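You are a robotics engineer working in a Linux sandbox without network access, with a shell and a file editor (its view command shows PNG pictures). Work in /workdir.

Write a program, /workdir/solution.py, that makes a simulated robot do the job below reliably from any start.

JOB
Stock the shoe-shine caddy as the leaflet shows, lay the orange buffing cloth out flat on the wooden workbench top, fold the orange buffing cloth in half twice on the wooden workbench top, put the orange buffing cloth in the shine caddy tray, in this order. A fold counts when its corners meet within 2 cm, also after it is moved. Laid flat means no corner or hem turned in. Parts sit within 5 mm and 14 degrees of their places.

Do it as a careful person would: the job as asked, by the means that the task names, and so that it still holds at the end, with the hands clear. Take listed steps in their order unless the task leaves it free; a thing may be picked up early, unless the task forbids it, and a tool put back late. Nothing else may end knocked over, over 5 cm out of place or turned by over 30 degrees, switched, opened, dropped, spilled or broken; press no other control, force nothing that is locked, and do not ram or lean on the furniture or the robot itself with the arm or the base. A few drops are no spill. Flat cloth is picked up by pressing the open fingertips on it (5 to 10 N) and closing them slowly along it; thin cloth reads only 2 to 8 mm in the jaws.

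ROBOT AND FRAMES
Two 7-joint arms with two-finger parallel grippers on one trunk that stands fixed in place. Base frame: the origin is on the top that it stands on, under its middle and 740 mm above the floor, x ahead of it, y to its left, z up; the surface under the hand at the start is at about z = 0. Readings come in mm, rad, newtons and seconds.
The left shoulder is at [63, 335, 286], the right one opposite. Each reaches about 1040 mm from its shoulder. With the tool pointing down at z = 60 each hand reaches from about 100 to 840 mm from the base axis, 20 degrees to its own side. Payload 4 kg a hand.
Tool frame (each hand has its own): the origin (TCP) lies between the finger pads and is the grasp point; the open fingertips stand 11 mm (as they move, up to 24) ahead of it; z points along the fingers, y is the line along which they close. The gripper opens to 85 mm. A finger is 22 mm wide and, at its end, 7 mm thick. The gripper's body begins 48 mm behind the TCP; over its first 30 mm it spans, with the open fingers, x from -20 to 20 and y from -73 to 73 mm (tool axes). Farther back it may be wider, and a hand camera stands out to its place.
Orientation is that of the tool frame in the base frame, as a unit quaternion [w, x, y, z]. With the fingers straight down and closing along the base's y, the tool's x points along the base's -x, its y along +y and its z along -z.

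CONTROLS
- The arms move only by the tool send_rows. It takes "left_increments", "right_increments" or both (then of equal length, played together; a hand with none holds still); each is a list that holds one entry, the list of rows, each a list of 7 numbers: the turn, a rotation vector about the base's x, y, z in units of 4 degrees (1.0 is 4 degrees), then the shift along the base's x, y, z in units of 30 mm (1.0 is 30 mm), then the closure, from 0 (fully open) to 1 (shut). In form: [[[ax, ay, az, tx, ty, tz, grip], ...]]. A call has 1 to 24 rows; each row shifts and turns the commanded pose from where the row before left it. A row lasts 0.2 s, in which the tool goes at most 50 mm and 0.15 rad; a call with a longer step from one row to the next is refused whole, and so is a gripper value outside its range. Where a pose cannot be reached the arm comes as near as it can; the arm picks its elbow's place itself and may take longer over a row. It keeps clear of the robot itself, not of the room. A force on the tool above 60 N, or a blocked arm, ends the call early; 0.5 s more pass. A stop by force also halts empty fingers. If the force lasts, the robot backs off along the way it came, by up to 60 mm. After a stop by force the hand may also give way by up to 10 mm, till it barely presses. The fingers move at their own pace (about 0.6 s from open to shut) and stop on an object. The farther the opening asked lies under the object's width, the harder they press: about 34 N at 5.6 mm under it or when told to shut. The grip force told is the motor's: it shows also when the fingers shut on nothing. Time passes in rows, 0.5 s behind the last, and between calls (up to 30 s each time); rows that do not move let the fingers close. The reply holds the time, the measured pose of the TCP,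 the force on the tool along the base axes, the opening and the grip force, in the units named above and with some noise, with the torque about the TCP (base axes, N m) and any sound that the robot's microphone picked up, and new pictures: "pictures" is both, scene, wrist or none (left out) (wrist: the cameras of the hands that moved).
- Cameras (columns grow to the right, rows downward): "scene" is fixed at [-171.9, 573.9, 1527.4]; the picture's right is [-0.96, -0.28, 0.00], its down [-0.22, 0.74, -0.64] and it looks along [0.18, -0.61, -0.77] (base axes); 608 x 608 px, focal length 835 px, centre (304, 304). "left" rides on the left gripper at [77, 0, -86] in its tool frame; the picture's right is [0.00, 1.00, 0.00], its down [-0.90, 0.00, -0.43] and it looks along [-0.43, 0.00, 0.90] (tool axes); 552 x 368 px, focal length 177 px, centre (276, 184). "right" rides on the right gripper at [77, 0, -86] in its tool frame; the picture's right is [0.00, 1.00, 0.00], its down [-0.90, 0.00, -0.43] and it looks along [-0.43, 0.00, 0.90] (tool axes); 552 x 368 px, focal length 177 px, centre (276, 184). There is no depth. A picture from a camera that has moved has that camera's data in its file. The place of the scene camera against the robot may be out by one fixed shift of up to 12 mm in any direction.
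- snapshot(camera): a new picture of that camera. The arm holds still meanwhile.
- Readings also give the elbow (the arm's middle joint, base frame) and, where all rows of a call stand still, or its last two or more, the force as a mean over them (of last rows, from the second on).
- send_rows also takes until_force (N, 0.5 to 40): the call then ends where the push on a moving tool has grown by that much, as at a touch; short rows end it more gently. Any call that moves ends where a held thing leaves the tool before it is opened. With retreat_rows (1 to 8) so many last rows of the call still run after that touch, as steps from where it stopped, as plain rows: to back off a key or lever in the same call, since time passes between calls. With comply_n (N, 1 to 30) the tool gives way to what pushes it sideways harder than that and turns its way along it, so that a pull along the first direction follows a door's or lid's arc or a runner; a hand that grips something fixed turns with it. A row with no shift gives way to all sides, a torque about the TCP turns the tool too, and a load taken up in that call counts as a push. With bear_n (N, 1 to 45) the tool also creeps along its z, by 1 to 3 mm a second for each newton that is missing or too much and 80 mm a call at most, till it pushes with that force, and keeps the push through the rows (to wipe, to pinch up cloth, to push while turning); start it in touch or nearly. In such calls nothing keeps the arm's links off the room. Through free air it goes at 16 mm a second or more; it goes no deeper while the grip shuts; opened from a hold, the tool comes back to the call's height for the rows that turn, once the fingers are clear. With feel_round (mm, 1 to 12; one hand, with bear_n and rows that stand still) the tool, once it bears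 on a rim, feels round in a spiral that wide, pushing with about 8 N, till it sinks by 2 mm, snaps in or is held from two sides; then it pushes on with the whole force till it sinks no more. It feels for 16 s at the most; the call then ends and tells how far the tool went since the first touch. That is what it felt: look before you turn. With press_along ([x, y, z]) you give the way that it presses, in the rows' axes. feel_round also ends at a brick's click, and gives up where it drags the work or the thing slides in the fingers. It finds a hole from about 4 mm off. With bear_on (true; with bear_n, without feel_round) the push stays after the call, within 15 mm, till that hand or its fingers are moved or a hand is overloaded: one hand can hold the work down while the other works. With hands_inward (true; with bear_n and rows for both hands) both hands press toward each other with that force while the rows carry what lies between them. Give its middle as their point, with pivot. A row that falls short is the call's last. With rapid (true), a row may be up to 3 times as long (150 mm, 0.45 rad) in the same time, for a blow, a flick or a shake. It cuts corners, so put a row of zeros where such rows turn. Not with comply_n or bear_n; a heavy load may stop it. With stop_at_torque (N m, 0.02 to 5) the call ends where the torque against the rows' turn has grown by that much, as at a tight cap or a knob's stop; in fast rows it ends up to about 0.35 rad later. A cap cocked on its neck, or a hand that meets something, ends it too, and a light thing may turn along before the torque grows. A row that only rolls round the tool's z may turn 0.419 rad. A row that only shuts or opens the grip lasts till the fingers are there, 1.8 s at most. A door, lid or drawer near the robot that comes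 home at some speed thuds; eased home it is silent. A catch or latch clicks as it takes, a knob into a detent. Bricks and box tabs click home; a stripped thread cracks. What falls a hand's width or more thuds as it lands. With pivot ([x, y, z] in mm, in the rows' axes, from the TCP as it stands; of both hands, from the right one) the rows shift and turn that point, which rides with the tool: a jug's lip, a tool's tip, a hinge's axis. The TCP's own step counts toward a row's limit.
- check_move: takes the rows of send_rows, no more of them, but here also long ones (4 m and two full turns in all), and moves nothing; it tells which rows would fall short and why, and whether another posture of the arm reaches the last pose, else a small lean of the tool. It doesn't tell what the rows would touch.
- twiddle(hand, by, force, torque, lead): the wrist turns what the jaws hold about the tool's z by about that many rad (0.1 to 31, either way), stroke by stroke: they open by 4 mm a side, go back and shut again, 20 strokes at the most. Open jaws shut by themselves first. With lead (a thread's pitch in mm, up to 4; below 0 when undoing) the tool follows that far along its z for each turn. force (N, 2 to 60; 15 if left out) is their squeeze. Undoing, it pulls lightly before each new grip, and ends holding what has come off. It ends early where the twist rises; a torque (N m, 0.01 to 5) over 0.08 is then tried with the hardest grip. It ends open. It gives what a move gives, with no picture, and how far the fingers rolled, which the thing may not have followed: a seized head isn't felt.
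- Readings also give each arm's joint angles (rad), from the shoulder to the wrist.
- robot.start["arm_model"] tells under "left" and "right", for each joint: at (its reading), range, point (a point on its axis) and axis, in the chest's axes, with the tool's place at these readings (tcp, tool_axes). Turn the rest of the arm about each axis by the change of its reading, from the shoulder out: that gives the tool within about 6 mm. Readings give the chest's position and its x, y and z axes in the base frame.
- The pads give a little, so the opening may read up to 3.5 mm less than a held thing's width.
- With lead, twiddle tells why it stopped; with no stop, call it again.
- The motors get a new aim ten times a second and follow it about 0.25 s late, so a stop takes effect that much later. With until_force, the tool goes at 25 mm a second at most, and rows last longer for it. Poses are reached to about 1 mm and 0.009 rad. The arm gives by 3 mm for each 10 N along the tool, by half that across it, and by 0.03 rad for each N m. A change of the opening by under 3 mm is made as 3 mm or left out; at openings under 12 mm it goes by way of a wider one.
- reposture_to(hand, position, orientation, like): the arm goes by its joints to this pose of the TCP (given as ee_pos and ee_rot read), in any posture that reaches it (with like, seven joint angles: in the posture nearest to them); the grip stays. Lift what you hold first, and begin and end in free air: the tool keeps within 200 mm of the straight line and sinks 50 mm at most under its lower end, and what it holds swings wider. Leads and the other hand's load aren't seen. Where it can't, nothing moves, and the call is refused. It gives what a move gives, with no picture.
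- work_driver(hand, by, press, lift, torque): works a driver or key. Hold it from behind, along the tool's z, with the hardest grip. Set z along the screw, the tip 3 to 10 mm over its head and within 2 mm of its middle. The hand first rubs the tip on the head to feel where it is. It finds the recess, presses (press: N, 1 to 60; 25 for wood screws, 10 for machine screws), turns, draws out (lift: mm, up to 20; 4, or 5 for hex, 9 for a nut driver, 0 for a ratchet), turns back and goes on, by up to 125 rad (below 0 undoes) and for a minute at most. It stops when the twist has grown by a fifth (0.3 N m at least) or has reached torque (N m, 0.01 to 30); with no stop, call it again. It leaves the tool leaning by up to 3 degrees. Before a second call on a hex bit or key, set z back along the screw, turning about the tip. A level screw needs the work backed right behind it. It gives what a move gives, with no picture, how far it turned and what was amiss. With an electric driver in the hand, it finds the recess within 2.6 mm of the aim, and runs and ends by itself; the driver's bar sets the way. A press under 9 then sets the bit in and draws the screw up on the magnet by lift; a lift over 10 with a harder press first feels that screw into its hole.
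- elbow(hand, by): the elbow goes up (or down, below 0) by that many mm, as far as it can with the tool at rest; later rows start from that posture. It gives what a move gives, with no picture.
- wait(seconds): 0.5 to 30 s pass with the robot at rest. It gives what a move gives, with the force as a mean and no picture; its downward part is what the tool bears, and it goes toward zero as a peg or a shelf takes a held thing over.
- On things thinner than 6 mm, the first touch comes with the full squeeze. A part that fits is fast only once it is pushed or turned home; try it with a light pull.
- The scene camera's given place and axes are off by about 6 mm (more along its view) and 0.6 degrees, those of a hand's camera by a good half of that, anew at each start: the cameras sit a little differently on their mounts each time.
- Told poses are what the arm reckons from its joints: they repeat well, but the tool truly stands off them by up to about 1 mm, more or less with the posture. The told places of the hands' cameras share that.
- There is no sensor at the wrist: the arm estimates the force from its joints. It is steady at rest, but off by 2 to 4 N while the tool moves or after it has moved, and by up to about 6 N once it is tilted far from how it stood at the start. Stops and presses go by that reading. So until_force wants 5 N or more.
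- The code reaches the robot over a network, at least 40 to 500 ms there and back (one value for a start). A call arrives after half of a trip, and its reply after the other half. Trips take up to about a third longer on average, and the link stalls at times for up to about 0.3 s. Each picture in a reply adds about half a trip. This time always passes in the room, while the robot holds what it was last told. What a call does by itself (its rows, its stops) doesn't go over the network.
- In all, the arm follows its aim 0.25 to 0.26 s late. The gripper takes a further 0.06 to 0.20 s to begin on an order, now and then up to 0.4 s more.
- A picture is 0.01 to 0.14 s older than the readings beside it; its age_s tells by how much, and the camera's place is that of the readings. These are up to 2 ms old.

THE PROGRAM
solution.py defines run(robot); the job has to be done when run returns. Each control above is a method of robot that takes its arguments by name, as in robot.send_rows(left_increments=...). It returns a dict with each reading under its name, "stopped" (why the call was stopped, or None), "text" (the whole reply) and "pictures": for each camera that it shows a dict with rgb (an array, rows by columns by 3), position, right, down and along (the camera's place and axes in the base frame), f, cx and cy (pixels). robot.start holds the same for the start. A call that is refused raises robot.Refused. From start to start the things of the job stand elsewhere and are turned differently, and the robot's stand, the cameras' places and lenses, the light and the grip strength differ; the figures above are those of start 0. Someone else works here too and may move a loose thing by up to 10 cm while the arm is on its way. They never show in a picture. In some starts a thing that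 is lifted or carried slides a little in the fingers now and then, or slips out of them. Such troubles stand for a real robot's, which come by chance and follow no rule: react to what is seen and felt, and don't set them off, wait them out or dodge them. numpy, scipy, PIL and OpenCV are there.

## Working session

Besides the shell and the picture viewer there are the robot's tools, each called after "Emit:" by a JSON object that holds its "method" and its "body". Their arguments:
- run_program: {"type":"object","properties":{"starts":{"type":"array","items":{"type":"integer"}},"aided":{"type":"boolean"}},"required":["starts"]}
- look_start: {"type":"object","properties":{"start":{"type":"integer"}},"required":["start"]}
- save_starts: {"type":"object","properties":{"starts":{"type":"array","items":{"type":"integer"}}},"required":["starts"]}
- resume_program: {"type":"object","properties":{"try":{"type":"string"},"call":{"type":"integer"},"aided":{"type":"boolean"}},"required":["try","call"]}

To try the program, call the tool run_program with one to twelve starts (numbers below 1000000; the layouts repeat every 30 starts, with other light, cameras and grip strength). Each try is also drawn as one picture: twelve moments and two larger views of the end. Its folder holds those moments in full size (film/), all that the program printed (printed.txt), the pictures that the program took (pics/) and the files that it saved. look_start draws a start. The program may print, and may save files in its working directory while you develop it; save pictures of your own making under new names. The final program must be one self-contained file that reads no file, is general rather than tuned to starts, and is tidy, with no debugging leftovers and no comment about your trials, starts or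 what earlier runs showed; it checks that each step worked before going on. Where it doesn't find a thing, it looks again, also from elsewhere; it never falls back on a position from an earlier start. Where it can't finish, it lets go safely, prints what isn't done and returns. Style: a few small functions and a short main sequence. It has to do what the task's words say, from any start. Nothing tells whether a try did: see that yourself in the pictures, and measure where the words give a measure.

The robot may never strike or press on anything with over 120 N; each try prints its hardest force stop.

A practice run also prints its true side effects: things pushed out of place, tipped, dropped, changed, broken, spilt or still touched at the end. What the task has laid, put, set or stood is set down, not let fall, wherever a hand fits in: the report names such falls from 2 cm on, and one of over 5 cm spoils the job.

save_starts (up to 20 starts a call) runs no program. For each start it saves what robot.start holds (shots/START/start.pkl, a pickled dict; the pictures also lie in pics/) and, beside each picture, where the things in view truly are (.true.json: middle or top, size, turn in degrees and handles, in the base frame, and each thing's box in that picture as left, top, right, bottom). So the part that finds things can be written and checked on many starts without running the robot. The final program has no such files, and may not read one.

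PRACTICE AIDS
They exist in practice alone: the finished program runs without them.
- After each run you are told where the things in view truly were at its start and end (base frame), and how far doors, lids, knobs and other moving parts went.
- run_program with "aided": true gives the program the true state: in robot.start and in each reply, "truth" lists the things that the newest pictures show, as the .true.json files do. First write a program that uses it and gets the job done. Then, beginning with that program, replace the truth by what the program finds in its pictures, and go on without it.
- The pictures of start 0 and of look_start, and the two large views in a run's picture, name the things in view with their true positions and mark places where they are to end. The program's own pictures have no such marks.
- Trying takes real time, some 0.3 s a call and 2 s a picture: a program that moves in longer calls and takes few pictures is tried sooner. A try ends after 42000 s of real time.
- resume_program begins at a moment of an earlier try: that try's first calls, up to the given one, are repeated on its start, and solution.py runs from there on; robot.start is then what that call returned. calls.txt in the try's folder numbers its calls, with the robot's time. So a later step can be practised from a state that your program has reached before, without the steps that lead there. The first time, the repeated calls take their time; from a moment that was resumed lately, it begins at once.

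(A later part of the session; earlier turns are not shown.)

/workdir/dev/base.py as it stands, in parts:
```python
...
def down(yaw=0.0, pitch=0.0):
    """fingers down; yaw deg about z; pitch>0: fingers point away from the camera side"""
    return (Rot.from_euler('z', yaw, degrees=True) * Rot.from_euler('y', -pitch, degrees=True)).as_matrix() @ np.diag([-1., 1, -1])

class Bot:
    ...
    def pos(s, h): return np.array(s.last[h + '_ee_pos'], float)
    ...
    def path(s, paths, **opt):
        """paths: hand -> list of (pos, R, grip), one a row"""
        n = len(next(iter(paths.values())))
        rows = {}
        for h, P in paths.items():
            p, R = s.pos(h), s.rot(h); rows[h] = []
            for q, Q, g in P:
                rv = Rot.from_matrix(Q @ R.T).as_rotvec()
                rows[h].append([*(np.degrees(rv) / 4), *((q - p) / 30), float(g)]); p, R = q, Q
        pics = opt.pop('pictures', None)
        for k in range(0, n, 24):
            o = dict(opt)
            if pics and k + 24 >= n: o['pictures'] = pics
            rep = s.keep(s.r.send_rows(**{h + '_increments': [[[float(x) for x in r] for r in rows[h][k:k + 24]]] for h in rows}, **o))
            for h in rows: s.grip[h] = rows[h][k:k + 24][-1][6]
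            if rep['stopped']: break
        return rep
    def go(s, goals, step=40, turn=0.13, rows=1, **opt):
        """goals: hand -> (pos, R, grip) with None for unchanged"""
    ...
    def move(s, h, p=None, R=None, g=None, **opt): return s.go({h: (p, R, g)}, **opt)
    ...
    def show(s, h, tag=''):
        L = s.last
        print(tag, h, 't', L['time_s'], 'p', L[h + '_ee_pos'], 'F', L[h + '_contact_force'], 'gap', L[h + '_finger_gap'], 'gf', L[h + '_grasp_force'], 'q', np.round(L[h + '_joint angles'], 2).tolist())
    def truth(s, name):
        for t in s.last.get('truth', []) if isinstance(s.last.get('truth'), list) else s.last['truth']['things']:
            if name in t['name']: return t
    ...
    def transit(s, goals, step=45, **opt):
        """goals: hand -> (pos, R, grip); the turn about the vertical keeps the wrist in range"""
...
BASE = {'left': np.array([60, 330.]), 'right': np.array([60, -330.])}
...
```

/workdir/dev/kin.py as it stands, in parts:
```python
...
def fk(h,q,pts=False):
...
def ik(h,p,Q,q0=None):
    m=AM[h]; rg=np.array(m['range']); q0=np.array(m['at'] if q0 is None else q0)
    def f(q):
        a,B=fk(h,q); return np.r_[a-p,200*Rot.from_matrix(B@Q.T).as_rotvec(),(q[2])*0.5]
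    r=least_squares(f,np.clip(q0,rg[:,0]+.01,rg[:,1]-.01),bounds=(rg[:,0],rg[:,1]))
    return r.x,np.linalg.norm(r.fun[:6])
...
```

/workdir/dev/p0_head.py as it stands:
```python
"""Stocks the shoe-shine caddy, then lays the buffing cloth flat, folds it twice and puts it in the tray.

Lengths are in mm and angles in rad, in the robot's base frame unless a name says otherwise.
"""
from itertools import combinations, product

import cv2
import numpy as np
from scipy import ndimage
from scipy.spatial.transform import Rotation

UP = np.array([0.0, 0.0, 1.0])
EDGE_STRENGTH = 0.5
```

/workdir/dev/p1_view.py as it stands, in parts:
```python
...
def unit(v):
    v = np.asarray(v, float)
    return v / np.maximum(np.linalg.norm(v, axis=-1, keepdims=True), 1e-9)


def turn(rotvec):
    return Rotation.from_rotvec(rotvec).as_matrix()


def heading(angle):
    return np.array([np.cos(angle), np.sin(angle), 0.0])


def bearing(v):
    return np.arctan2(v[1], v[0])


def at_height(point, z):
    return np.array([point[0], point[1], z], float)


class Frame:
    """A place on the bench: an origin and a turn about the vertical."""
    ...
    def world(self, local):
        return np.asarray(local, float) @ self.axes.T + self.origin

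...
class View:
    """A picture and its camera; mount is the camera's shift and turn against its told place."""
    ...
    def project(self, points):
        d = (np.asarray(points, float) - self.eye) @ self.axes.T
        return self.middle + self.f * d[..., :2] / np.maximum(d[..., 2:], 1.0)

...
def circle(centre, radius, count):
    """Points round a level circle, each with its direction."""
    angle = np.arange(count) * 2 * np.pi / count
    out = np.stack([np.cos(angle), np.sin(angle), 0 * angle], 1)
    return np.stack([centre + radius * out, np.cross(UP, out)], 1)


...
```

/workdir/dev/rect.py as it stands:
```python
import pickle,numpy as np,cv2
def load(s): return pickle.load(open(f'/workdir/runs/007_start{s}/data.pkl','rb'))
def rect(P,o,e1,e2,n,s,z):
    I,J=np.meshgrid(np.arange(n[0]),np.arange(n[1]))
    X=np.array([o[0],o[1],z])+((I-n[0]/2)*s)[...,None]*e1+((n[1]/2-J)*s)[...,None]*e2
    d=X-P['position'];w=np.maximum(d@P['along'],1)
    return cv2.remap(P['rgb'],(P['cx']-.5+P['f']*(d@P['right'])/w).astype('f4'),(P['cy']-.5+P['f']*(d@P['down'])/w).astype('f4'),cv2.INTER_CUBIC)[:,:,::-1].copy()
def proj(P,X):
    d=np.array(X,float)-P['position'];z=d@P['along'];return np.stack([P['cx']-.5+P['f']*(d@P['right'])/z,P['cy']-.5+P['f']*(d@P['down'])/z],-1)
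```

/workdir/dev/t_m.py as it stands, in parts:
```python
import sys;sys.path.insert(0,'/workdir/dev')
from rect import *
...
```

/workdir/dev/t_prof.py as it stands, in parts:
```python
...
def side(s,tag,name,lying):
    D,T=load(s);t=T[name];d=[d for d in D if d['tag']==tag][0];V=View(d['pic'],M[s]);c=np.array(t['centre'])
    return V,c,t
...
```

View /workdir/view/a.jpg

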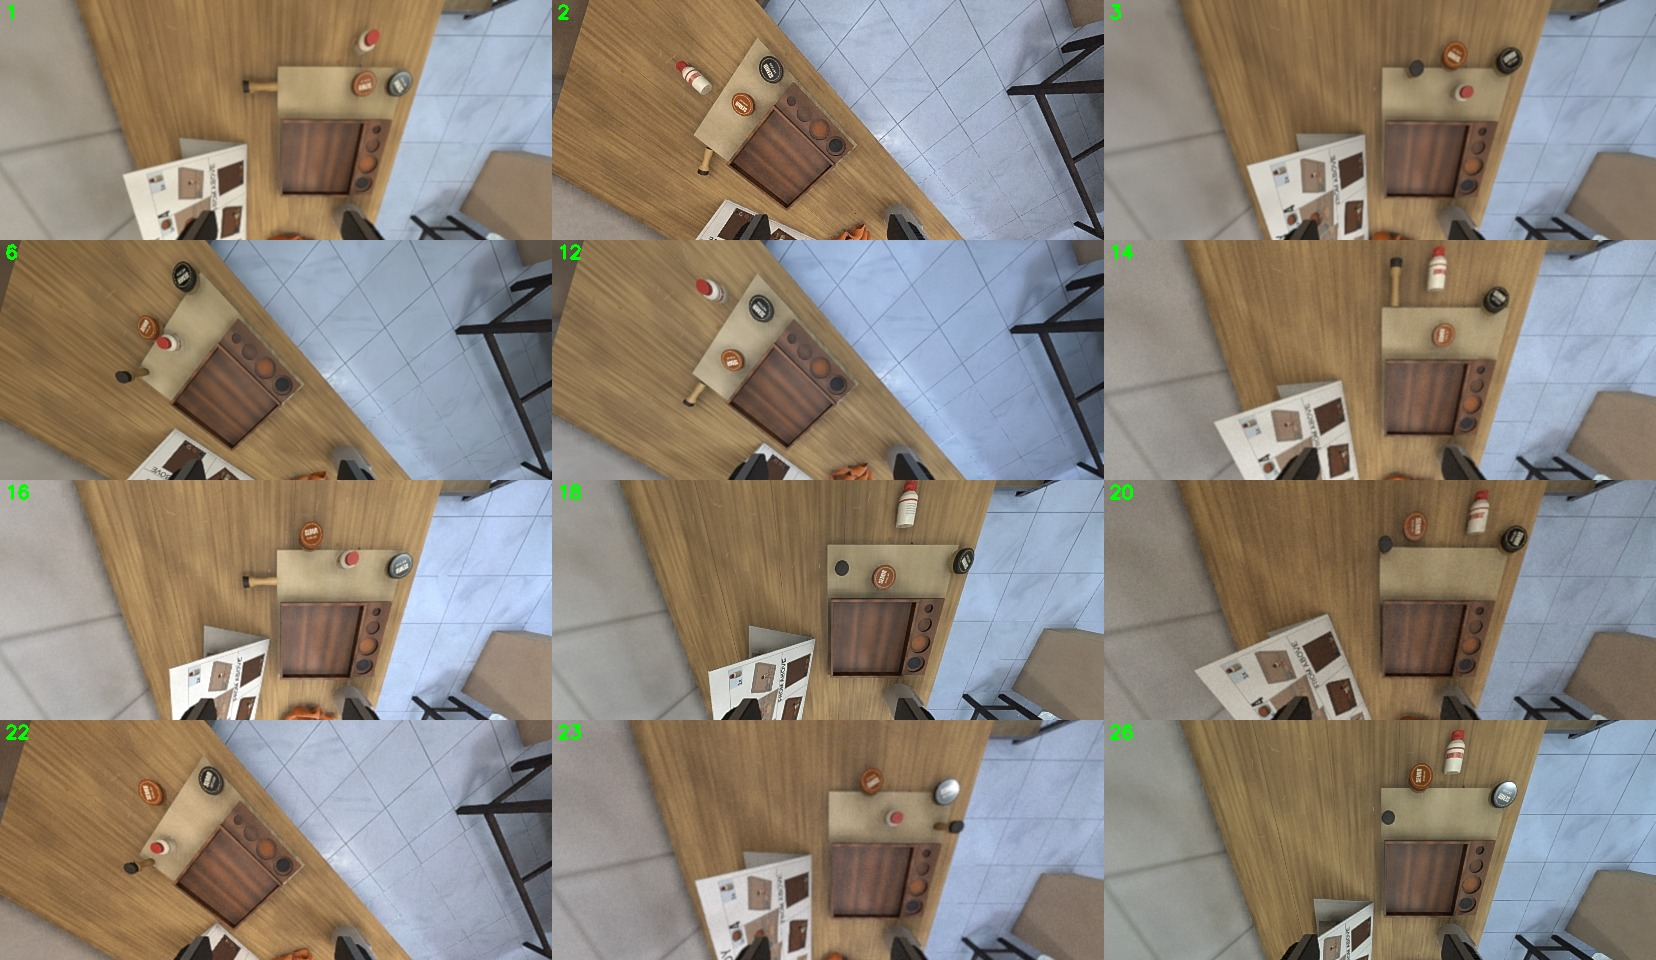

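```bash
cd /workdir && cat dev/free.py; cat > dev/t_m2.py <<'E'
import sys;sys.path.insert(0,'/workdir/dev')
from rect import *
ims=[]
for s in (2,6,12,22):
    D,T=load(s)
    d=[d for d in D if d['tag']=='bench1'][0]
    im=rect(d['pic'],(280,-130),np.array([0,-1.,0]),np.array([1.,0,0]),(520,440),1.5,0)
    cv2.putText(im,str(s),(5,18),0,.6,(0,255,0),2)
    for x in range(0,601,100):
        for y in range(-500,201,100): cv2.circle(im,(int(260-(y+130)/1.5),int(220-(x-280)/1.5)),2,(255,0,0),-1)
    ims.append(im)
    d=[d for d in D if d['tag']=='bench3'][0]
    im=rect(d['pic'],(280,-130),np.array([0,-1.,0]),np.array([1.,0,0]),(520,440),1.5,0)
    ims.append(im)
cv2.imwrite('/workdir/view/a.jpg',cv2.resize(np.vstack([np.hstack(ims[k:k+4]) for k in range(0,8,4)]),None,fx=.85,fy=.85),[1,92])
E
python3 dev/t_m2.py; python3 - <<'E'
import pickle,numpy as np
st=pickle.load(open('/workdir/shots/0/start.pkl','rb'))
for k,v in st['arm_model']['right'].items(): print(k,v)
E
```

```text
import pickle,glob,numpy as np,cv2,json,os
ss=sorted(int(d) for d in os.listdir('shots'))
S=0.5
def px(p): return (int((450-p[1])*S),int((950-p[0])*S))
for s in ss:
    T={}
    for f in glob.glob(f'shots/{s}/pics/*.true.json'):
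        for t in json.load(open(f))['things']: T[t['name']]=t
    B=T['wooden workbench top']['yaw']>-60
    ref={}
    for f in glob.glob(f'shots/{6 if B else 0}/pics/*.true.json'):
        for t in json.load(open(f))['things']: ref[t['name']]=t
    im=np.full((int(1350*S),int(1500*S)),0,np.uint8)
    def box(t):
        c=np.array(t.get('centre',t.get('top')))[:2];a=np.radians(t['yaw']);u=np.array([np.cos(a),np.sin(a)]);v=np.array([-u[1],u[0]]);sz=t['size']
        return [np.array([px(c+i*u*sz[0]/2+j*v*sz[1]/2) for i,j in[(1,1),(1,-1),(-1,-1),(-1,1)]])]
    cv2.fillPoly(im,box(T['wooden workbench top']),255)
    cv2.fillPoly(im,box(T['caddy leaflet']),0);cv2.fillPoly(im,box(ref['shining board']),0)
    t=ref['blue work t-shirt']
    cv2.fillPoly(im,[cv2.convexHull(np.array([px(c) for c in t['corners']+t['own_corners']+[t['neck']]]))],0)
    for p,r in(((0,0),50),((60,330),47),((60,-330),47)): cv2.circle(im,px(p),int(r*S),0,-1)
    best=(0,)
    for a in range(0,90,5):
        M=cv2.getRotationMatrix2D(px((200,-100)),a,1); r=cv2.warpAffine(im,M,im.shape[::-1],flags=0)
        d=cv2.distanceTransform(r,cv2.DIST_C,3)
        m=np.zeros_like(r);cv2.circle(m,px((200,-100)),int(330*S),1,-1);d=d*m
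        j,i=np.unravel_index(d.argmax(),d.shape); c=cv2.invertAffineTransform(M)@[i,j,1]
        if d.max()*2/S>best[0]: best=(d.max()*2/S,a,round(950-c[1]/S),round(450-c[0]/S))
    print(s,'B' if B else 'A',*best,end=' | ')
at [-1.37061, 0.40509, 0.29496, 1.40028, -0.11746, 1.35385, -1.47306]
range [[-3.05433, 3.05433], [-2.19911, 2.19911], [-3.05433, 3.05433], [0.03491, 2.53073], [-3.05433, 3.05433], [-2.04204, 2.04204], [-3.05433, 3.05433]]
point [[60.0, -330.0, -128.3], [54.7, -331.1, 0.0], [65.0, -413.6, 193.4], [87.8, -495.3, 386.0], [74.2, -698.3, 340.4], [64.3, -801.3, 317.5], [64.5, -801.2, 150.1]]
axis [[0.0, 0.0, 1.0], [0.98, 0.1988, 0.0], [-0.0783, 0.3862, -0.9191], [0.9908, -0.0717, -0.1146], [0.0952, 0.9718, 0.2155], [0.9952, -0.0975, -0.0001], [0.0001, -0.0004, 1.0]]
slides [False, False, False, False, False, False, False]
tcp [64.5, -801.2, 8.0]
tool_axes [[-1.0, 0.0, 0.0001], [0.0, 1.0, 0.0004], [-0.0001, 0.0004, -1.0]]
```

View /workdir/view/a.jpg

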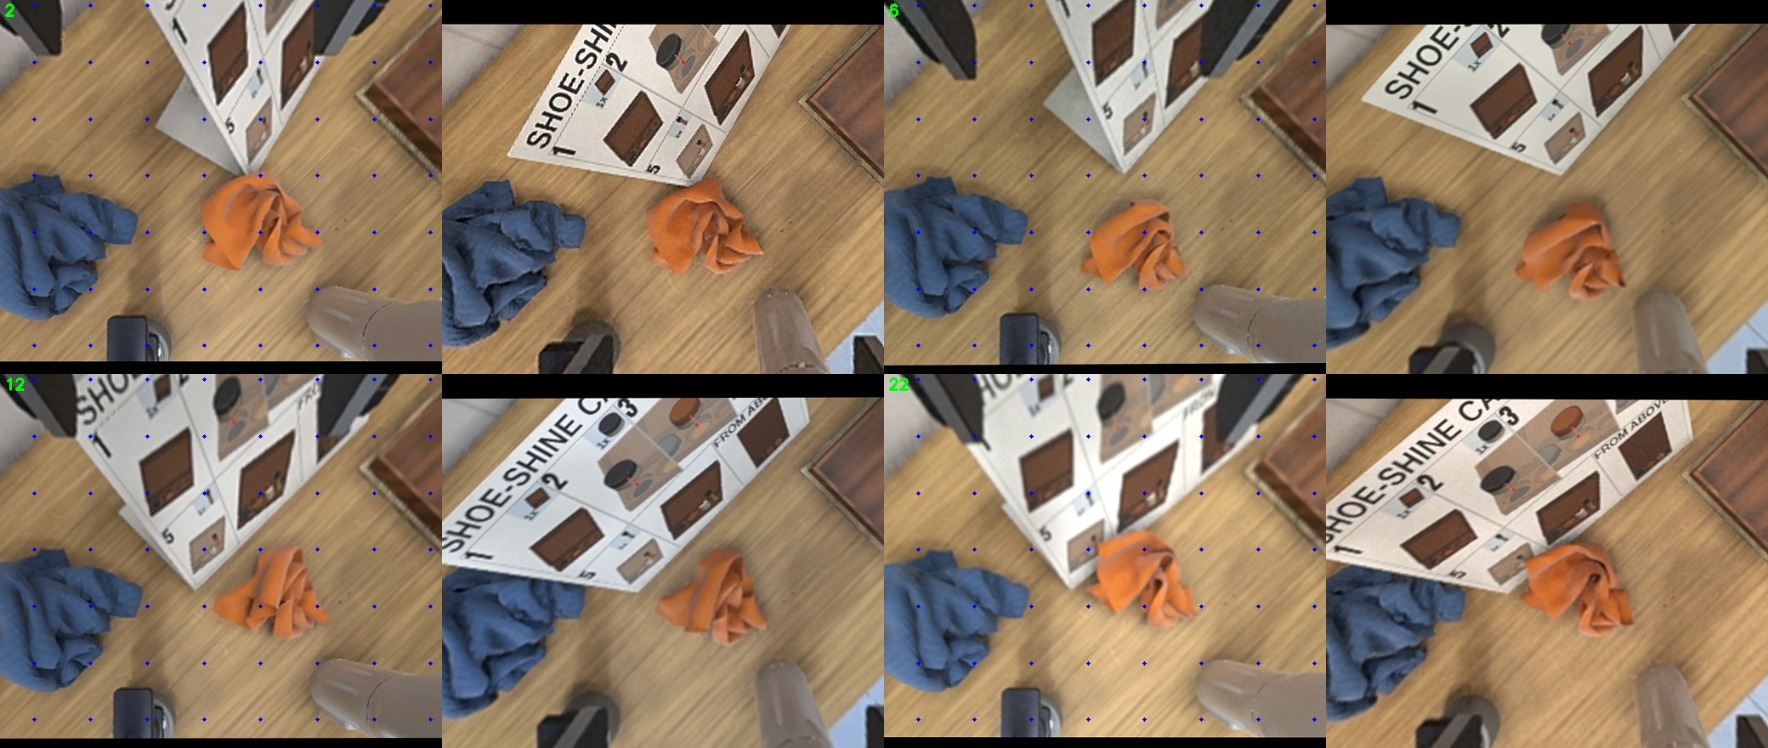

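```bash
cd /workdir && python3 - <<'E'
import pickle,numpy as np
st=pickle.load(open('/workdir/shots/0/start.pkl','rb'))
for k in('at','point','axis'): print(k,st['arm_model']['left'][k])
print([k for k in st])
import sys;sys.path.insert(0,'dev')
from kin import *
for h in('left','right'):
  for p,y in(([300,BASE[h][1],300],180),([300,BASE[h][1],300],90),([300,0,300],180)):
    print(h,p,y,ik(h,np.array(p),down(y),[0,.3,0,1.5,0,1.3,0])[0].round(2))
import os,json,glob
for s in sorted(int(d) for d in os.listdir('shots')):
    st=pickle.load(open(f'shots/{s}/start.pkl','rb'))
    if s<8: print(s,st['left_ee_pos'],st['right_ee_pos'],st['arm_model']['left']['point'][0],st['arm_model']['right']['point'][0],st['chest position'])
E
head -c 1500 runs/006_start0/calls.txt
```

```text
at [0.56235, 0.64088, -0.48625, 0.8402, 0.28536, 1.7113, 2.22058]
point [[60.0, 330.0, -128.3], [62.9, 334.5, 0.0], [172.7, 272.9, 168.7], [274.1, 202.3, 339.1], [393.8, 34.5, 370.3], [457.0, -49.2, 385.3], [456.9, -49.5, 217.8]]
axis [[0.0, 0.0, -1.0], [0.5332, 0.846, 0.0], [0.5058, -0.3188, 0.8016], [0.7883, 0.5482, -0.2794], [0.5985, -0.7886, 0.1413], [0.7966, 0.6045, -0.0007], [0.0002, -0.0015, -1.0]]
['stopped', 'text', 'time_s', 'left_ee_pos', 'left_ee_rot', 'left_contact_force', 'left_torque', 'left_finger_gap', 'left_grasp_force', 'left_joint angles', 'left_elbow', 'right_ee_pos', 'right_ee_rot', 'right_contact_force', 'right_torque', 'right_finger_gap', 'right_grasp_force', 'right_joint angles', 'right_elbow', 'chest position', 'chest axes', 'pictures', 'arm_model']
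left [300, np.float64(330.0), 300] 180 [-0.01 -0.14 -0.    2.01 -0.    1.27  0.01]
left [300, np.float64(330.0), 300] 90 [-0.01 -0.14 -0.    2.01 -0.    1.27  1.58]
left [300, 0, 300] 180 [ 0.94  0.25 -0.    1.59 -0.    1.3  -0.94]
right [300, np.float64(-330.0), 300] 180 [-0.01 -0.14 -0.    2.01  0.    1.27  0.01]
right [300, np.float64(-330.0), 300] 90 [-0.01 -0.14 -0.    2.01  0.    1.27 -1.56]
right [300, 0, 300] 180 [ 0.94  0.25 -0.    1.59 -0.    1.3  -0.94]
0 [456.7, -49.8, 361.6] [64.3, -801.2, 293.8] [60.0, 330.0, -128.3] [60.0, -330.0, -128.3] [-0.2, 0.1, 285.8]
1 [372.5, -55.1, 253.4] [389.2, -491.9, 314.5] [60.0, 330.0, -128.3] [60.0, -330.0, -128.3] [0.1, 0.0, 285.9]
2 [538.6, -72.9, 326.1] [408.2, -564.2, 360.5] [60.0, 330.0, -128.3] [60.0, -330.0, -128.3] [0.0, -0.1, 285.7]
3 [454.0, -73.4, 361.4] [464.3, -592.5, 257.2] [60.0, 330.0, -128.3] [60.0, -330.0, -128.3] [-0.0, 0.0, 285.6]
4 [457.2, -49.4, 361.2] [61.8, -676.4, 354.2] [60.0, 330.0, -128.3] [60.0, -330.0, -128.3] [-0.1, -0.1, 285.8]
5 [542.2, -37.6, 292.0] [418.2, -533.0, 320.3] [60.0, 330.0, -128.3] [60.0, -330.0, -128.3] [0.1, 0.0, 285.7]
6 [372.7, -52.6, 342.1] [415.5, -620.1, 341.1] [60.0, 330.0, -128.3] [60.0, -330.0, -128.3] [0.1, -0.1, 285.9]
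7 [460.0, -10.1, 361.2] [457.1, -501.6, 353.8] [60.0, 330.0, -128.3] [60.0, -330.0, -128.3] [-0.1, 0.1, 285.6]
1 2.0 s send_rows
2 4.1 s send_rows
3 6.3 s send_rows
4 6.6 s snapshot
5 8.8 s send_rows
6 13.8 s send_rows
7 21.4 s send_rows
8 25.7 s send_rows
9 27.6 s send_rows
10 27.9 s check_move
11 31.1 s send_rows
12 35.2 s send_rows
13 37.5 s send_rows
14 39.4 s send_rows
15 40.7 s send_rows
16 43.2 s send_rows
17 48.9 s send_rows
18 51.6 s send_rows
19 54.0 s send_rows
20 56.0 s send_rows
21 63.5 s send_rows
22 65.5 s send_rows
23 78.0 s send_rows
24 81.2 s send_rows
25 85.6 s send_rows
26 88.1 s send_rows
27 90.1 s send_rows
28 91.8 s send_rows
29 93.5 s send_rows
30 96.8 s send_rows
31 97.0 s snapshot
```

```bash
cd /workdir && cat > dev/e5.py <<'E'
def run(robot):
    b = Bot(robot)
    b.go({h: ([*b.pos(h)[:2], 400], None, 0) for h in ('left', 'right')})
    b.transit({'left': ([250, 130, 420], down(0), 0)}, pictures='wrist')
    L = b.truth('leaflet'); print(L)
    a = np.radians(L['yaw']); u = np.array([np.cos(a), np.sin(a), 0]); n = np.array([-u[1], u[0], 0]); c = np.array([*L['centre'][:2], 0])
    R = down(L['yaw'] - 90, 20)
    print(R[:, 2], n)
    p = c - 96 * n + [0, 0, 48]
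    b.transit({'right': (p - 40 * n + [0, 0, 330], R, 1)})
    b.move('right', p - 40 * n, pictures='both'); b.show('right')
    for k in range(5):
        r = b.move('right', b.pos('right') + 20 * n, step=5, until_force=12, pictures='both'); b.show('right'); print(b.truth('leaflet'))
        if r['stopped']: break
    b.move('right', p - 40 * n + [0, 0, 300], pictures='both')
E
cat dev/base.py dev/e5.py > solution.py
```

```text
(no output)
```

Emit:
{"method": "run_program", "body": {"starts": [12], "aided": true}}

```text
start 12: the program crashed; ended at 3 s after 2 calls; force stops 0; side effects: none; picture: runs/008_start12/film.png
truly, at the start (base frame, mm): black polish tin middle [459.0, -760.0, 24.0], turned -45.0 degrees; tan polish tin middle [552.0, -648.0, 24.0], turned 9.0 degrees; leather cream bottle middle [560.0, -793.0, 36.0], turned -106.0 degrees; polish dauber middle [691.0, -554.0, 13.0], turned -67.0 degrees; orange buffing cloth middle [216.0, -225.0, 23.0], its own corners [[162.0, -225.0, 1.0], [163.0, -310.0, 12.0], [217.0, -160.0, 25.0], [189.0, -111.0, 1.0]], 21% lying open; wooden workbench top top [410.0, -283.0, 0.0], turned -45.0 degrees; shine caddy tray top [436.0, -533.0, 18.0], turned -45.0 degrees; caddy leaflet middle [441.0, -165.0, 133.0], turned -46.0 degrees; wooden shine caddy middle [410.0, -559.0, 28.0], turned -45.0 degrees; shining board middle [449.0, -598.0, 6.0], turned -45.0 degrees
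truly, at the end (base frame, mm): black polish tin middle [459.0, -760.0, 24.0], turned -45.0 degrees; tan polish tin middle [552.0, -648.0, 24.0], turned 9.0 degrees; leather cream bottle middle [560.0, -793.0, 36.0], turned -106.0 degrees; polish dauber middle [691.0, -554.0, 13.0], turned -67.0 degrees; orange buffing cloth middle [216.0, -225.0, 23.0], its own corners [[162.0, -225.0, 1.0], [163.0, -310.0, 12.0], [217.0, -160.0, 25.0], [189.0, -111.0, 1.0]], 21% lying open; wooden workbench top top [410.0, -283.0, 0.0], turned -45.0 degrees; shine caddy tray top [436.0, -533.0, 18.0], turned -45.0 degrees; blue work t-shirt middle [169.0, 159.0, 44.0], its own corners (two of the hem, then the upper outer ends) [[108.0, 87.0, 4.0], [163.0, 180.0, 2.0], [203.0, 11.0, 12.0], [78.0, 152.0, 1.0]], the middle of its top edge [270.0, 214.0, 4.0], 12% lying open
None
Traceback (most recent call last):
  File "solution.py", line 124, in run
    a = np.radians(L['yaw']); u = np.array([np.cos(a), np.sin(a), 0]); n = np.array([-u[1], u[0], 0]); c = np.array([*L['centre'][:2], 0])
                   ~^^^^^^^
TypeError: 'NoneType' object is not subscriptable
```

```bash
cd /workdir && sed -i "s/    b.transit({'left': (\[250, 130, 420\], down(0), 0)}, pictures='wrist')/    L = b.truth('leaflet'); b.transit({'left': ([250, 130, 420], down(0), 0)})/; s/    L = b.truth('leaflet'); print(L)/    print(L)/" dev/e5.py && cat dev/base.py dev/e5.py > solution.py
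```

```text
(no output)
```

Emit:
{"method": "run_program", "body": {"starts": [12], "aided": true}}

```text
start 12: the program ran to its end; ended at 25 s after 11 calls; force stops 0; side effects: none; picture: runs/009_start12/film.png
truly, at the start (base frame, mm): black polish tin middle [459.0, -760.0, 24.0], turned -45.0 degrees; tan polish tin middle [552.0, -648.0, 24.0], turned 9.0 degrees; leather cream bottle middle [560.0, -793.0, 36.0], turned -106.0 degrees; polish dauber middle [691.0, -554.0, 13.0], turned -67.0 degrees; orange buffing cloth middle [216.0, -225.0, 23.0], its own corners [[162.0, -225.0, 1.0], [163.0, -310.0, 12.0], [217.0, -160.0, 25.0], [189.0, -111.0, 1.0]], 21% lying open; wooden workbench top top [410.0, -283.0, 0.0], turned -45.0 degrees; shine caddy tray top [436.0, -533.0, 18.0], turned -45.0 degrees; caddy leaflet middle [441.0, -165.0, 133.0], turned -46.0 degrees; wooden shine caddy middle [410.0, -559.0, 28.0], turned -45.0 degrees; shining board middle [449.0, -598.0, 6.0], turned -45.0 degrees
truly, at the end (base frame, mm): black polish tin middle [459.0, -760.0, 24.0], turned -45.0 degrees; tan polish tin middle [552.0, -648.0, 24.0], turned 9.0 degrees; leather cream bottle middle [560.0, -793.0, 36.0], turned -106.0 degrees; polish dauber middle [691.0, -554.0, 13.0], turned -67.0 degrees; orange buffing cloth middle [216.0, -225.0, 23.0], its own corners [[162.0, -225.0, 1.0], [163.0, -310.0, 12.0], [217.0, -160.0, 25.0], [189.0, -111.0, 1.0]], 21% lying open; wooden workbench top top [410.0, -283.0, 0.0], turned -45.0 degrees; shine caddy tray top [436.0, -533.0, 18.0], turned -45.0 degrees; caddy leaflet middle [530.0, -80.0, 133.0], turned -46.0 degrees; blue work t-shirt middle [169.0, 159.0, 44.0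], its own corners (two of the hem, then the upper outer ends) [[108.0, 87.0, 4.0], [163.0, 180.0, 2.0], [203.0, 11.0, 12.0], [78.0, 152.0, 1.0]], the middle of its top edge [270.0, 214.0, 4.0], 12% lying open
{'name': 'caddy leaflet', 'centre': [441.0, -165.0, 133.0], 'size': [420.0, 193.0, 265.0], 'yaw': -46.0, 'tilt': 0, 'foot_top_z': [0.0, 265.0]}
[-0.2460287  -0.23758716 -0.93969262] [0.7193398  0.69465837 0.        ]
 right t 13.9 p [342.5, -260.4, 47.2] F [-4.3, 0.1, 0.1] gap 0.0 gf 20.6 q [0.16, 0.67, -0.3, 2.05, 0.41, 0.82, 0.0]
 right t 15.5 p [357.3, -245.6, 47.9] F [-3.6, -0.6, 1.6] gap 0.0 gf 19.9 q [0.18, 0.69, -0.3, 1.99, 0.39, 0.86, -0.0]
{'name': 'caddy leaflet', 'centre': [472.0, -135.0, 133.0], 'size': [420.0, 193.0, 265.0], 'yaw': -46.0, 'tilt': 0, 'foot_top_z': [0.0, 265.0]}
 right t 17.2 p [372.0, -231.7, 48.3] F [-3.5, -0.2, 3.0] gap 0.0 gf 20.3 q [0.2, 0.71, -0.3, 1.93, 0.38, 0.9, 0.0]
{'name': 'caddy leaflet', 'centre': [486.0, -122.0, 133.0], 'size': [420.0, 193.0, 265.0], 'yaw': -46.0, 'tilt': 0, 'foot_top_z': [0.0, 265.0]}
 right t 18.9 p [386.3, -217.6, 48.6] F [-4.9, -0.8, 2.2] gap 0.0 gf 20.1 q [0.22, 0.74, -0.31, 1.87, 0.37, 0.94, 0.0]
{'name': 'caddy leaflet', 'centre': [501.0, -108.0, 133.0], 'size': [420.0, 193.0, 265.0], 'yaw': -46.0, 'tilt': 0, 'foot_top_z': [0.0, 265.0]}
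 right t 20.6 p [401.1, -204.2, 48.4] F [-2.9, -0.3, 1.5] gap 0.0 gf 20.3 q [0.24, 0.76, -0.31, 1.8, 0.36, 0.98, 0.0]
{'name': 'caddy leaflet', 'centre': [516.0, -94.0, 133.0], 'size': [420.0, 193.0, 265.0], 'yaw': -46.0, 'tilt': 0, 'foot_top_z': [0.0, 265.0]}
 right t 22.2 p [415.5, -189.3, 49.0] F [-4.7, -0.1, 2.4] gap 0.0 gf 19.8 q [0.26, 0.79, -0.31, 1.73, 0.36, 1.02, 0.0]
{'name': 'caddy leaflet', 'centre': [530.0, -80.0, 133.0], 'size': [420.0, 193.0, 265.0], 'yaw': -46.0, 'tilt': 0, 'foot_top_z': [0.0, 265.0]}
```

```bash
cd /workdir
python3 dev/free.py | tr '|' '\n' | grep B | tr '\n' '|'
cat > dev/p2_arm.py <<'E'


# ---------------------------------------------------------------- arms

class Unfinished(Exception):
    """A step of the job could not be done."""


def wrapped(angle):
    return (angle + np.pi) % (2 * np.pi) - np.pi


def pointing(yaw, pitch=0.0):
    """Tool axes with the fingers down and the camera behind them as seen along yaw.

    A pitch above zero swings the fingers away from the camera's side.
    """
    return turn(UP * yaw) @ turn([0, -pitch, 0]) @ np.diag([-1.0, 1.0, -1.0])


def tip_ahead(gap):
    """How far the fingertips stand ahead of the TCP."""
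    return 24 - 13 * (gap / OPEN) ** 2.4


def hand_balls(gap):
    """Balls (x, y, z, radius in the tool frame) that fill the fingers, and those of the rest of the hand."""
    finger = [(x, 3.5, z, 3.7) for x in (-7.5, 0, 7.5) for z in (-3.7, -11, -19)]
    finger += [(0, 7, -33, 12), (0, 13, -50, 15), (0, 11, -73, 20)]
    fingers = [(x, side * (gap / 2 + y), tip_ahead(gap) + z, r) for x, y, z, r in finger for side in (-1, 1)]
    body = [(0, 0, -88, 40), (0, 0, -130, 43), (0, 0, -190, 48), (0, 0, -250, 48), (0, 0, -HAND, 52), (50, 0, -105, 18),
            (86, 0, -102, 26), (52, 26, -165, 27), (52, -26, -165, 27), (-48, 0, -118, 20)]
    return np.array(fingers + body, float)


class Hand:
    """One arm, with its latest readings."""

    def __init__(self, robot, side):
        model = robot.start['arm_model'][side]
        self.robot, self.side, self.sense = robot, side, model['axis'][0][2]
        self.shoulder = robot.start['chest position'] + at_height(model['point'][0], 0)
        self.mount = np.zeros(6)
        self.read(robot.start)
        self.opening = self.gap

    def read(self, reply):
        w, x, y, z = reply[self.side + '_ee_rot']
        self.pos, self.rot = np.array(reply[self.side + '_ee_pos'], float), Rotation.from_quat([x, y, z, w]).as_matrix()
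        self.gap, self.force = reply[self.side + '_finger_gap'], np.array(reply[self.side + '_contact_force'], float)

    def look(self):
        reply = self.robot.snapshot(camera=self.side)
        self.read(reply)
        return View(reply['pictures'][self.side], self.mount)

    def posture(self, pos, rot):
        """The elbow, the joint angles and the room left to the arm's limits, with the elbow at its highest."""
        wrist = pos - HAND * rot[:, 2]
        out = wrist - self.shoulder
        span = np.linalg.norm(out)
        spread = np.arccos(np.clip((UPPER_ARM ** 2 + span ** 2 - FOREARM ** 2) / (2 * UPPER_ARM * span), -1, 1))
        azimuth, shoulder = bearing(out), np.arccos(out[2] / span) - spread
        upper = np.sin(shoulder) * heading(azimuth) + np.cos(shoulder) * UP
        elbow = self.shoulder + UPPER_ARM * upper
        fore = unit(wrist - elbow)
        hinge = np.cross(fore, rot[:, 2])
        swivel = np.arctan2(-hinge @ np.cross(fore, heading(azimuth + np.pi / 2)), hinge @ heading(azimuth + np.pi / 2))
        bend = np.arccos(np.clip(fore @ rot[:, 2], -1, 1))
        twist = np.arctan2(hinge @ rot[:, 0] * -1, -hinge @ rot[:, 1])
        room = min(span - 243, 730 - span, 150 * min(2.04 - bend, bend - 0.15, 3.05 - abs(twist), 2.3 - abs(swivel)))
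        joints = [self.sense * azimuth, shoulder, 0, np.arccos(upper @ fore), self.sense * swivel, bend, self.sense * twist]
        return elbow, joints, room

    def balls(self, pos, rot, gap):
        """Balls that fill the hand and the arm."""
        balls = hand_balls(gap)
        balls[:, :3] = balls[:, :3] @ rot.T + pos
        elbow, wrist = self.posture(pos, rot)[0], pos - HAND * rot[:, 2]
        arm = np.r_[np.linspace(wrist, elbow, 5)[1:], np.linspace(elbow, self.shoulder, 6)[1:3]]
        return np.r_[balls, np.c_[arm, np.full(len(arm), 52)]]

    def way(self, start, goal, shares):
        """Poses on the straight way; the turn about the vertical goes the way round that the wrist can follow."""
        ends = []
        for pos, rot in (start, goal):
            axis = np.cross(-UP, rot[:, 2])
            lean = unit(axis) * np.arctan2(np.linalg.norm(axis), -rot[2, 2])
            joints = self.posture(pos, rot)[1]
            about = np.pi + self.sense * (joints[0] + joints[6])
            ends.append(np.r_[pos, lean, about + wrapped(bearing(-turn(-lean) @ rot[:, 0]) - about)])
        states = ends[0] + np.outer(shares, ends[1] - ends[0])
        return [(state[:3], turn(state[3:6]) @ pointing(state[6])) for state in states]


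def between(a, b):
    """The turn from axes a to axes b, as a rotation vector."""
    return Rotation.from_matrix(b @ a.T).as_rotvec()


def send(paths, openings, **options):
    """Plays one pose and one opening a row. Returns False if a call ended early."""
    hands = list(paths)
    for first in range(0, len(paths[hands[0]]), 24):
        rows = {}
        for hand in hands:
            poses = [(hand.pos, hand.rot)] + paths[hand][first:first + 24]
            rows[hand.side + '_increments'] = [[
                [*np.degrees(between(a[1], b[1])) / 4, *(b[0] - a[0]) / 30, float(np.clip(1 - opening / OPEN, 0, 1))]
                for a, b, opening in zip(poses, poses[1:], openings[hand][first:])]]
        reply = hands[0].robot.send_rows(**rows, **options)
        for hand in hands:
            hand.read(reply)
            hand.opening = openings[hand][first:first + 24][-1]
        if reply['stopped'] or any(np.linalg.norm(h.pos - paths[h][first:first + 24][-1][0]) > 8 for h in hands):
            return False
    return True


def move(*goals, step=42, **options):
    """Takes the hands through the goals, each a dict of hand to pose. Returns whether they got there."""
    hands = list(goals[0])
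    paths = {hand: [(hand.pos, hand.rot)] for hand in hands}
    for goal in goals:
        rows = 1
        for hand in hands:
            fine = hand.way(paths[hand][-1], goal[hand], np.linspace(0, 1, 11))
            rows = max(rows, np.linalg.norm(fine[-1][0] - fine[0][0]) / step,
                       10 * max(np.linalg.norm(between(a[1], b[1])) for a, b in zip(fine, fine[1:])) / 0.135)
        for hand in hands:
            paths[hand] += hand.way(paths[hand][-1], goal[hand], np.linspace(0, 1, int(np.ceil(rows)) + 1)[1:])
    return send({hand: path[1:] for hand, path in paths.items()},
                {hand: [hand.opening] * len(path[1:]) for hand, path in paths.items()}, **options)


def grip(hands, opening, rows=1, **options):
    """Brings the fingers to an opening, with the hands at rest."""
    return send({hand: [(hand.pos, hand.rot)] * rows for hand in hands},
                {hand: np.linspace(hand.opening, opening, rows + 1)[1:] for hand in hands}, **options)


def shift(hands, by, **options):
    return move({hand: (hand.pos + by, hand.rot) for hand in hands}, **options)


def swing(hand, pos, rot):
    """Goes to a pose high over the bench and takes up the posture with the elbow at its highest."""
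    try:
        hand.read(hand.robot.reposture_to(hand=hand.side, position=[*map(float, pos)], like=hand.posture(pos, rot)[1],
                                          orientation=[*np.roll(Rotation.from_matrix(rot).as_quat(), 1)]))
    except hand.robot.Refused:
        move({hand: (pos, rot)})


class Solid:
    """A box, or a cylinder about its own z whose half sizes are (radius, 0, half its length)."""

    def __init__(self, centre, half, axes=np.eye(3)):
        self.centre, self.half, self.axes = np.array(centre, float), np.array(half, float), axes

    def distance(self, points):
        d = np.abs((points - self.centre) @ self.axes) - self.half
        if self.half[1] == 0:
            d = np.stack([np.hypot(d[..., 0] + self.half[0], d[..., 1]) - self.half[0], d[..., 2]], -1)
        return np.linalg.norm(np.maximum(d, 0), axis=-1) + np.minimum(d.max(-1), 0)


def clearance(balls, solids):
    return min((solid.distance(balls[:, :3]) - balls[:, 3]).min() for solid in solids)


def apart(a, b):
    """The room between two sets of balls."""
    return (np.linalg.norm(a[:, None, :3] - b[:, :3], axis=-1) - a[:, None, 3] - b[:, 3]).min()


def room_for(hand, pose, gap, solids):
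    """The least room that a pose leaves, to the arm's limits or to the solids."""
    return min(hand.posture(*pose)[2], clearance(hand.balls(*pose, gap), solids))


def robot_solids(hands):
    """The mast between the arms, and the arms' pedestals."""
    return [Solid([0, 0, 30], [50, 0, 30]), Solid([-40, 0, 88], [90, 36, 28]), Solid([-75, 0, 500], [100, 22, 400])] + [
        Solid(at_height(hand.shoulder, 170), [48, 0, 170]) for hand in hands]
E
python3 - <<'E'
import re
s=open('/workdir/dev/p0_head.py').read()
s=s.replace("EDGE_STRENGTH = 0.5\n","EDGE_STRENGTH = 0.5\nOPEN = 85.0\nUPPER_ARM, FOREARM, HAND = 421.0, 314.0, 310.0\n")
open('/workdir/dev/p0_head.py','w').write(s)
E
cat > dev/t_post.py <<'E'
import sys;sys.path.insert(0,'/workdir/dev')
import kin
for f in('p0_head','p1_view','p2_arm'): exec(open(f'/workdir/dev/{f}.py').read())
class R: start=kin.st
rng=np.random.default_rng(0)
for side in('left','right'):
  h=Hand(R,side)
  for k in range(6):
    p=np.array([rng.uniform(150,450),rng.uniform(-300,300),rng.uniform(30,300)]);Q=pointing(rng.uniform(0,6.3),rng.uniform(-.6,.6))
    e,j,room=h.posture(p,Q);a,B=kin.fk(side,j)
    print(side,np.round(j,2),round(room),(a-p).round(),np.degrees(between(B,Q)).round())
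E
python3 dev/t_post.py
```

```text
 2 B 288.0 25 155 -125 | 6 B 292.0 25 156 -128 | 12 B 256.0 45 286 -331 | 22 B 256.0 50 282 -326 | 24 B 268.0 45 143 -159 | 29 B 316.0 60 266 -279 |left [ 1.23  0.82  0.    1.63  0.6   0.69 -1.34] 81 [-1. -0. -0.] [  56.    6. -143.]
left [ 0.41  0.69  0.    1.26 -0.32  1.61  0.64] 65 [ 0. -1.  0.] [35. 10. 63.]
left [ 1.2   1.19  0.    0.    0.29  1.89 -1.83] -16 [-5.  9. -4.] [-40.  -9. 145.]
left [ 0.57 -0.16  0.    2.5  -0.09  0.74 -0.75] 12 [-0. -1.  0.] [  2.  -8. -86.]
left [ 1.34  0.61  0.    1.32 -0.12  1.12  2.23] 124 [-1. -1.  0.] [  -9.  -12. -104.]
left [-0.09 -0.17  0.    2.07 -0.16  1.33  1.04] 107 [ 1. -1.  0.] [  8.  20. 118.]
right [ 0.74  0.58  0.    1.98  0.03  0.61 -0.64] 69 [-1.  1.  0.] [ 0.  2. 73.]
right [ 0.91  0.22  0.    1.75 -0.18  1.22 -1.89] 123 [-1.  1.  0.] [ -22.    9. -141.]
right [0.82 0.25 0.   1.99 0.16 0.94 1.93] 118 [-1.  1.  0.] [-10.  15. 138.]
right [ 0.39  0.12  0.    2.23 -0.13  0.4   2.89] 23 [-0.  1.  0.] [-10.  -6.  26.]
right [ 0.47  0.33  0.    1.61 -0.02  1.4  -3.04] 1 [-0.  1.  0.] [ -2.  -1. -11.]
right [1.25 0.5  0.   1.54 0.11 1.63 2.96] 14 [-1.  1.  0.] [ 1. 11. 18.]
```

```bash
cd /workdir && sed -i 's/np.arctan2(hinge @ rot\[:, 0\] \* -1, -hinge @ rot\[:, 1\])/np.arctan2(hinge @ rot[:, 0], -hinge @ rot[:, 1])/' dev/p2_arm.py && python3 dev/t_post.py | awk '{print $(NF-5),$(NF-4),$(NF-3),$(NF-2),$(NF-1),$NF}' | head -8
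cat > dev/t_leaf.py <<'E'
import sys;sys.path.insert(0,'/workdir/dev')
from rect import load
import pickle
for f in('p0_head','p1_view','p2_arm'): exec(open(f'/workdir/dev/{f}.py').read())
M=pickle.load(open('/workdir/dev/mounts.pkl','rb'))
ims=[]
for s in (2,12,16,20):
    D,T=load(s);L=T['caddy leaflet'];F=Frame(*L['centre'][:2],np.radians(L['yaw']))
    for tag in('survey','bench3'):
        d=[d for d in D if d['tag']==tag][0];V=View(d['pic'],M[s])
        im=cv2.resize(V.rgb[:,:,::-1],None,fx=1.5,fy=1.5,interpolation=cv2.INTER_CUBIC)
        for P,c in(([[-210,-96,1],[210,-96,1],[210,57,265],[-210,57,265]],(0,0,255)),([[-210,-96,1],[210,-96,1],[210,96,1],[-210,96,1]],(255,0,0))):
            cv2.polylines(im,[((V.project(F.world(P))+.5)*1.5-.5).round().astype(int)],True,c,1)
        ims.append(im[:400,:600] if tag=='survey' else im[:400,228:])
cv2.imwrite('/workdir/view/a.jpg',cv2.resize(np.vstack([np.hstack(ims[k:k+4]) for k in(0,4)]),None,fx=.7,fy=.7,interpolation=cv2.INTER_AREA),[1,92])
E
python3 dev/t_leaf.py
```

```text
[-1. -0. 0.] [0. 0. 0.]
-1. 0.] [ 0. 0. -0.]
9. -3.] [ 0. 0. -0.]
-1. 0.] [ 0. 0. -0.]
-1. 0.] [ 0. 0. -0.]
1. -1. 0.] [-0. 0. -0.]
[-1. 1. 0.] [0. 0. 0.]
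[-1. 1. 0.] [-0. 0. 0.]
```

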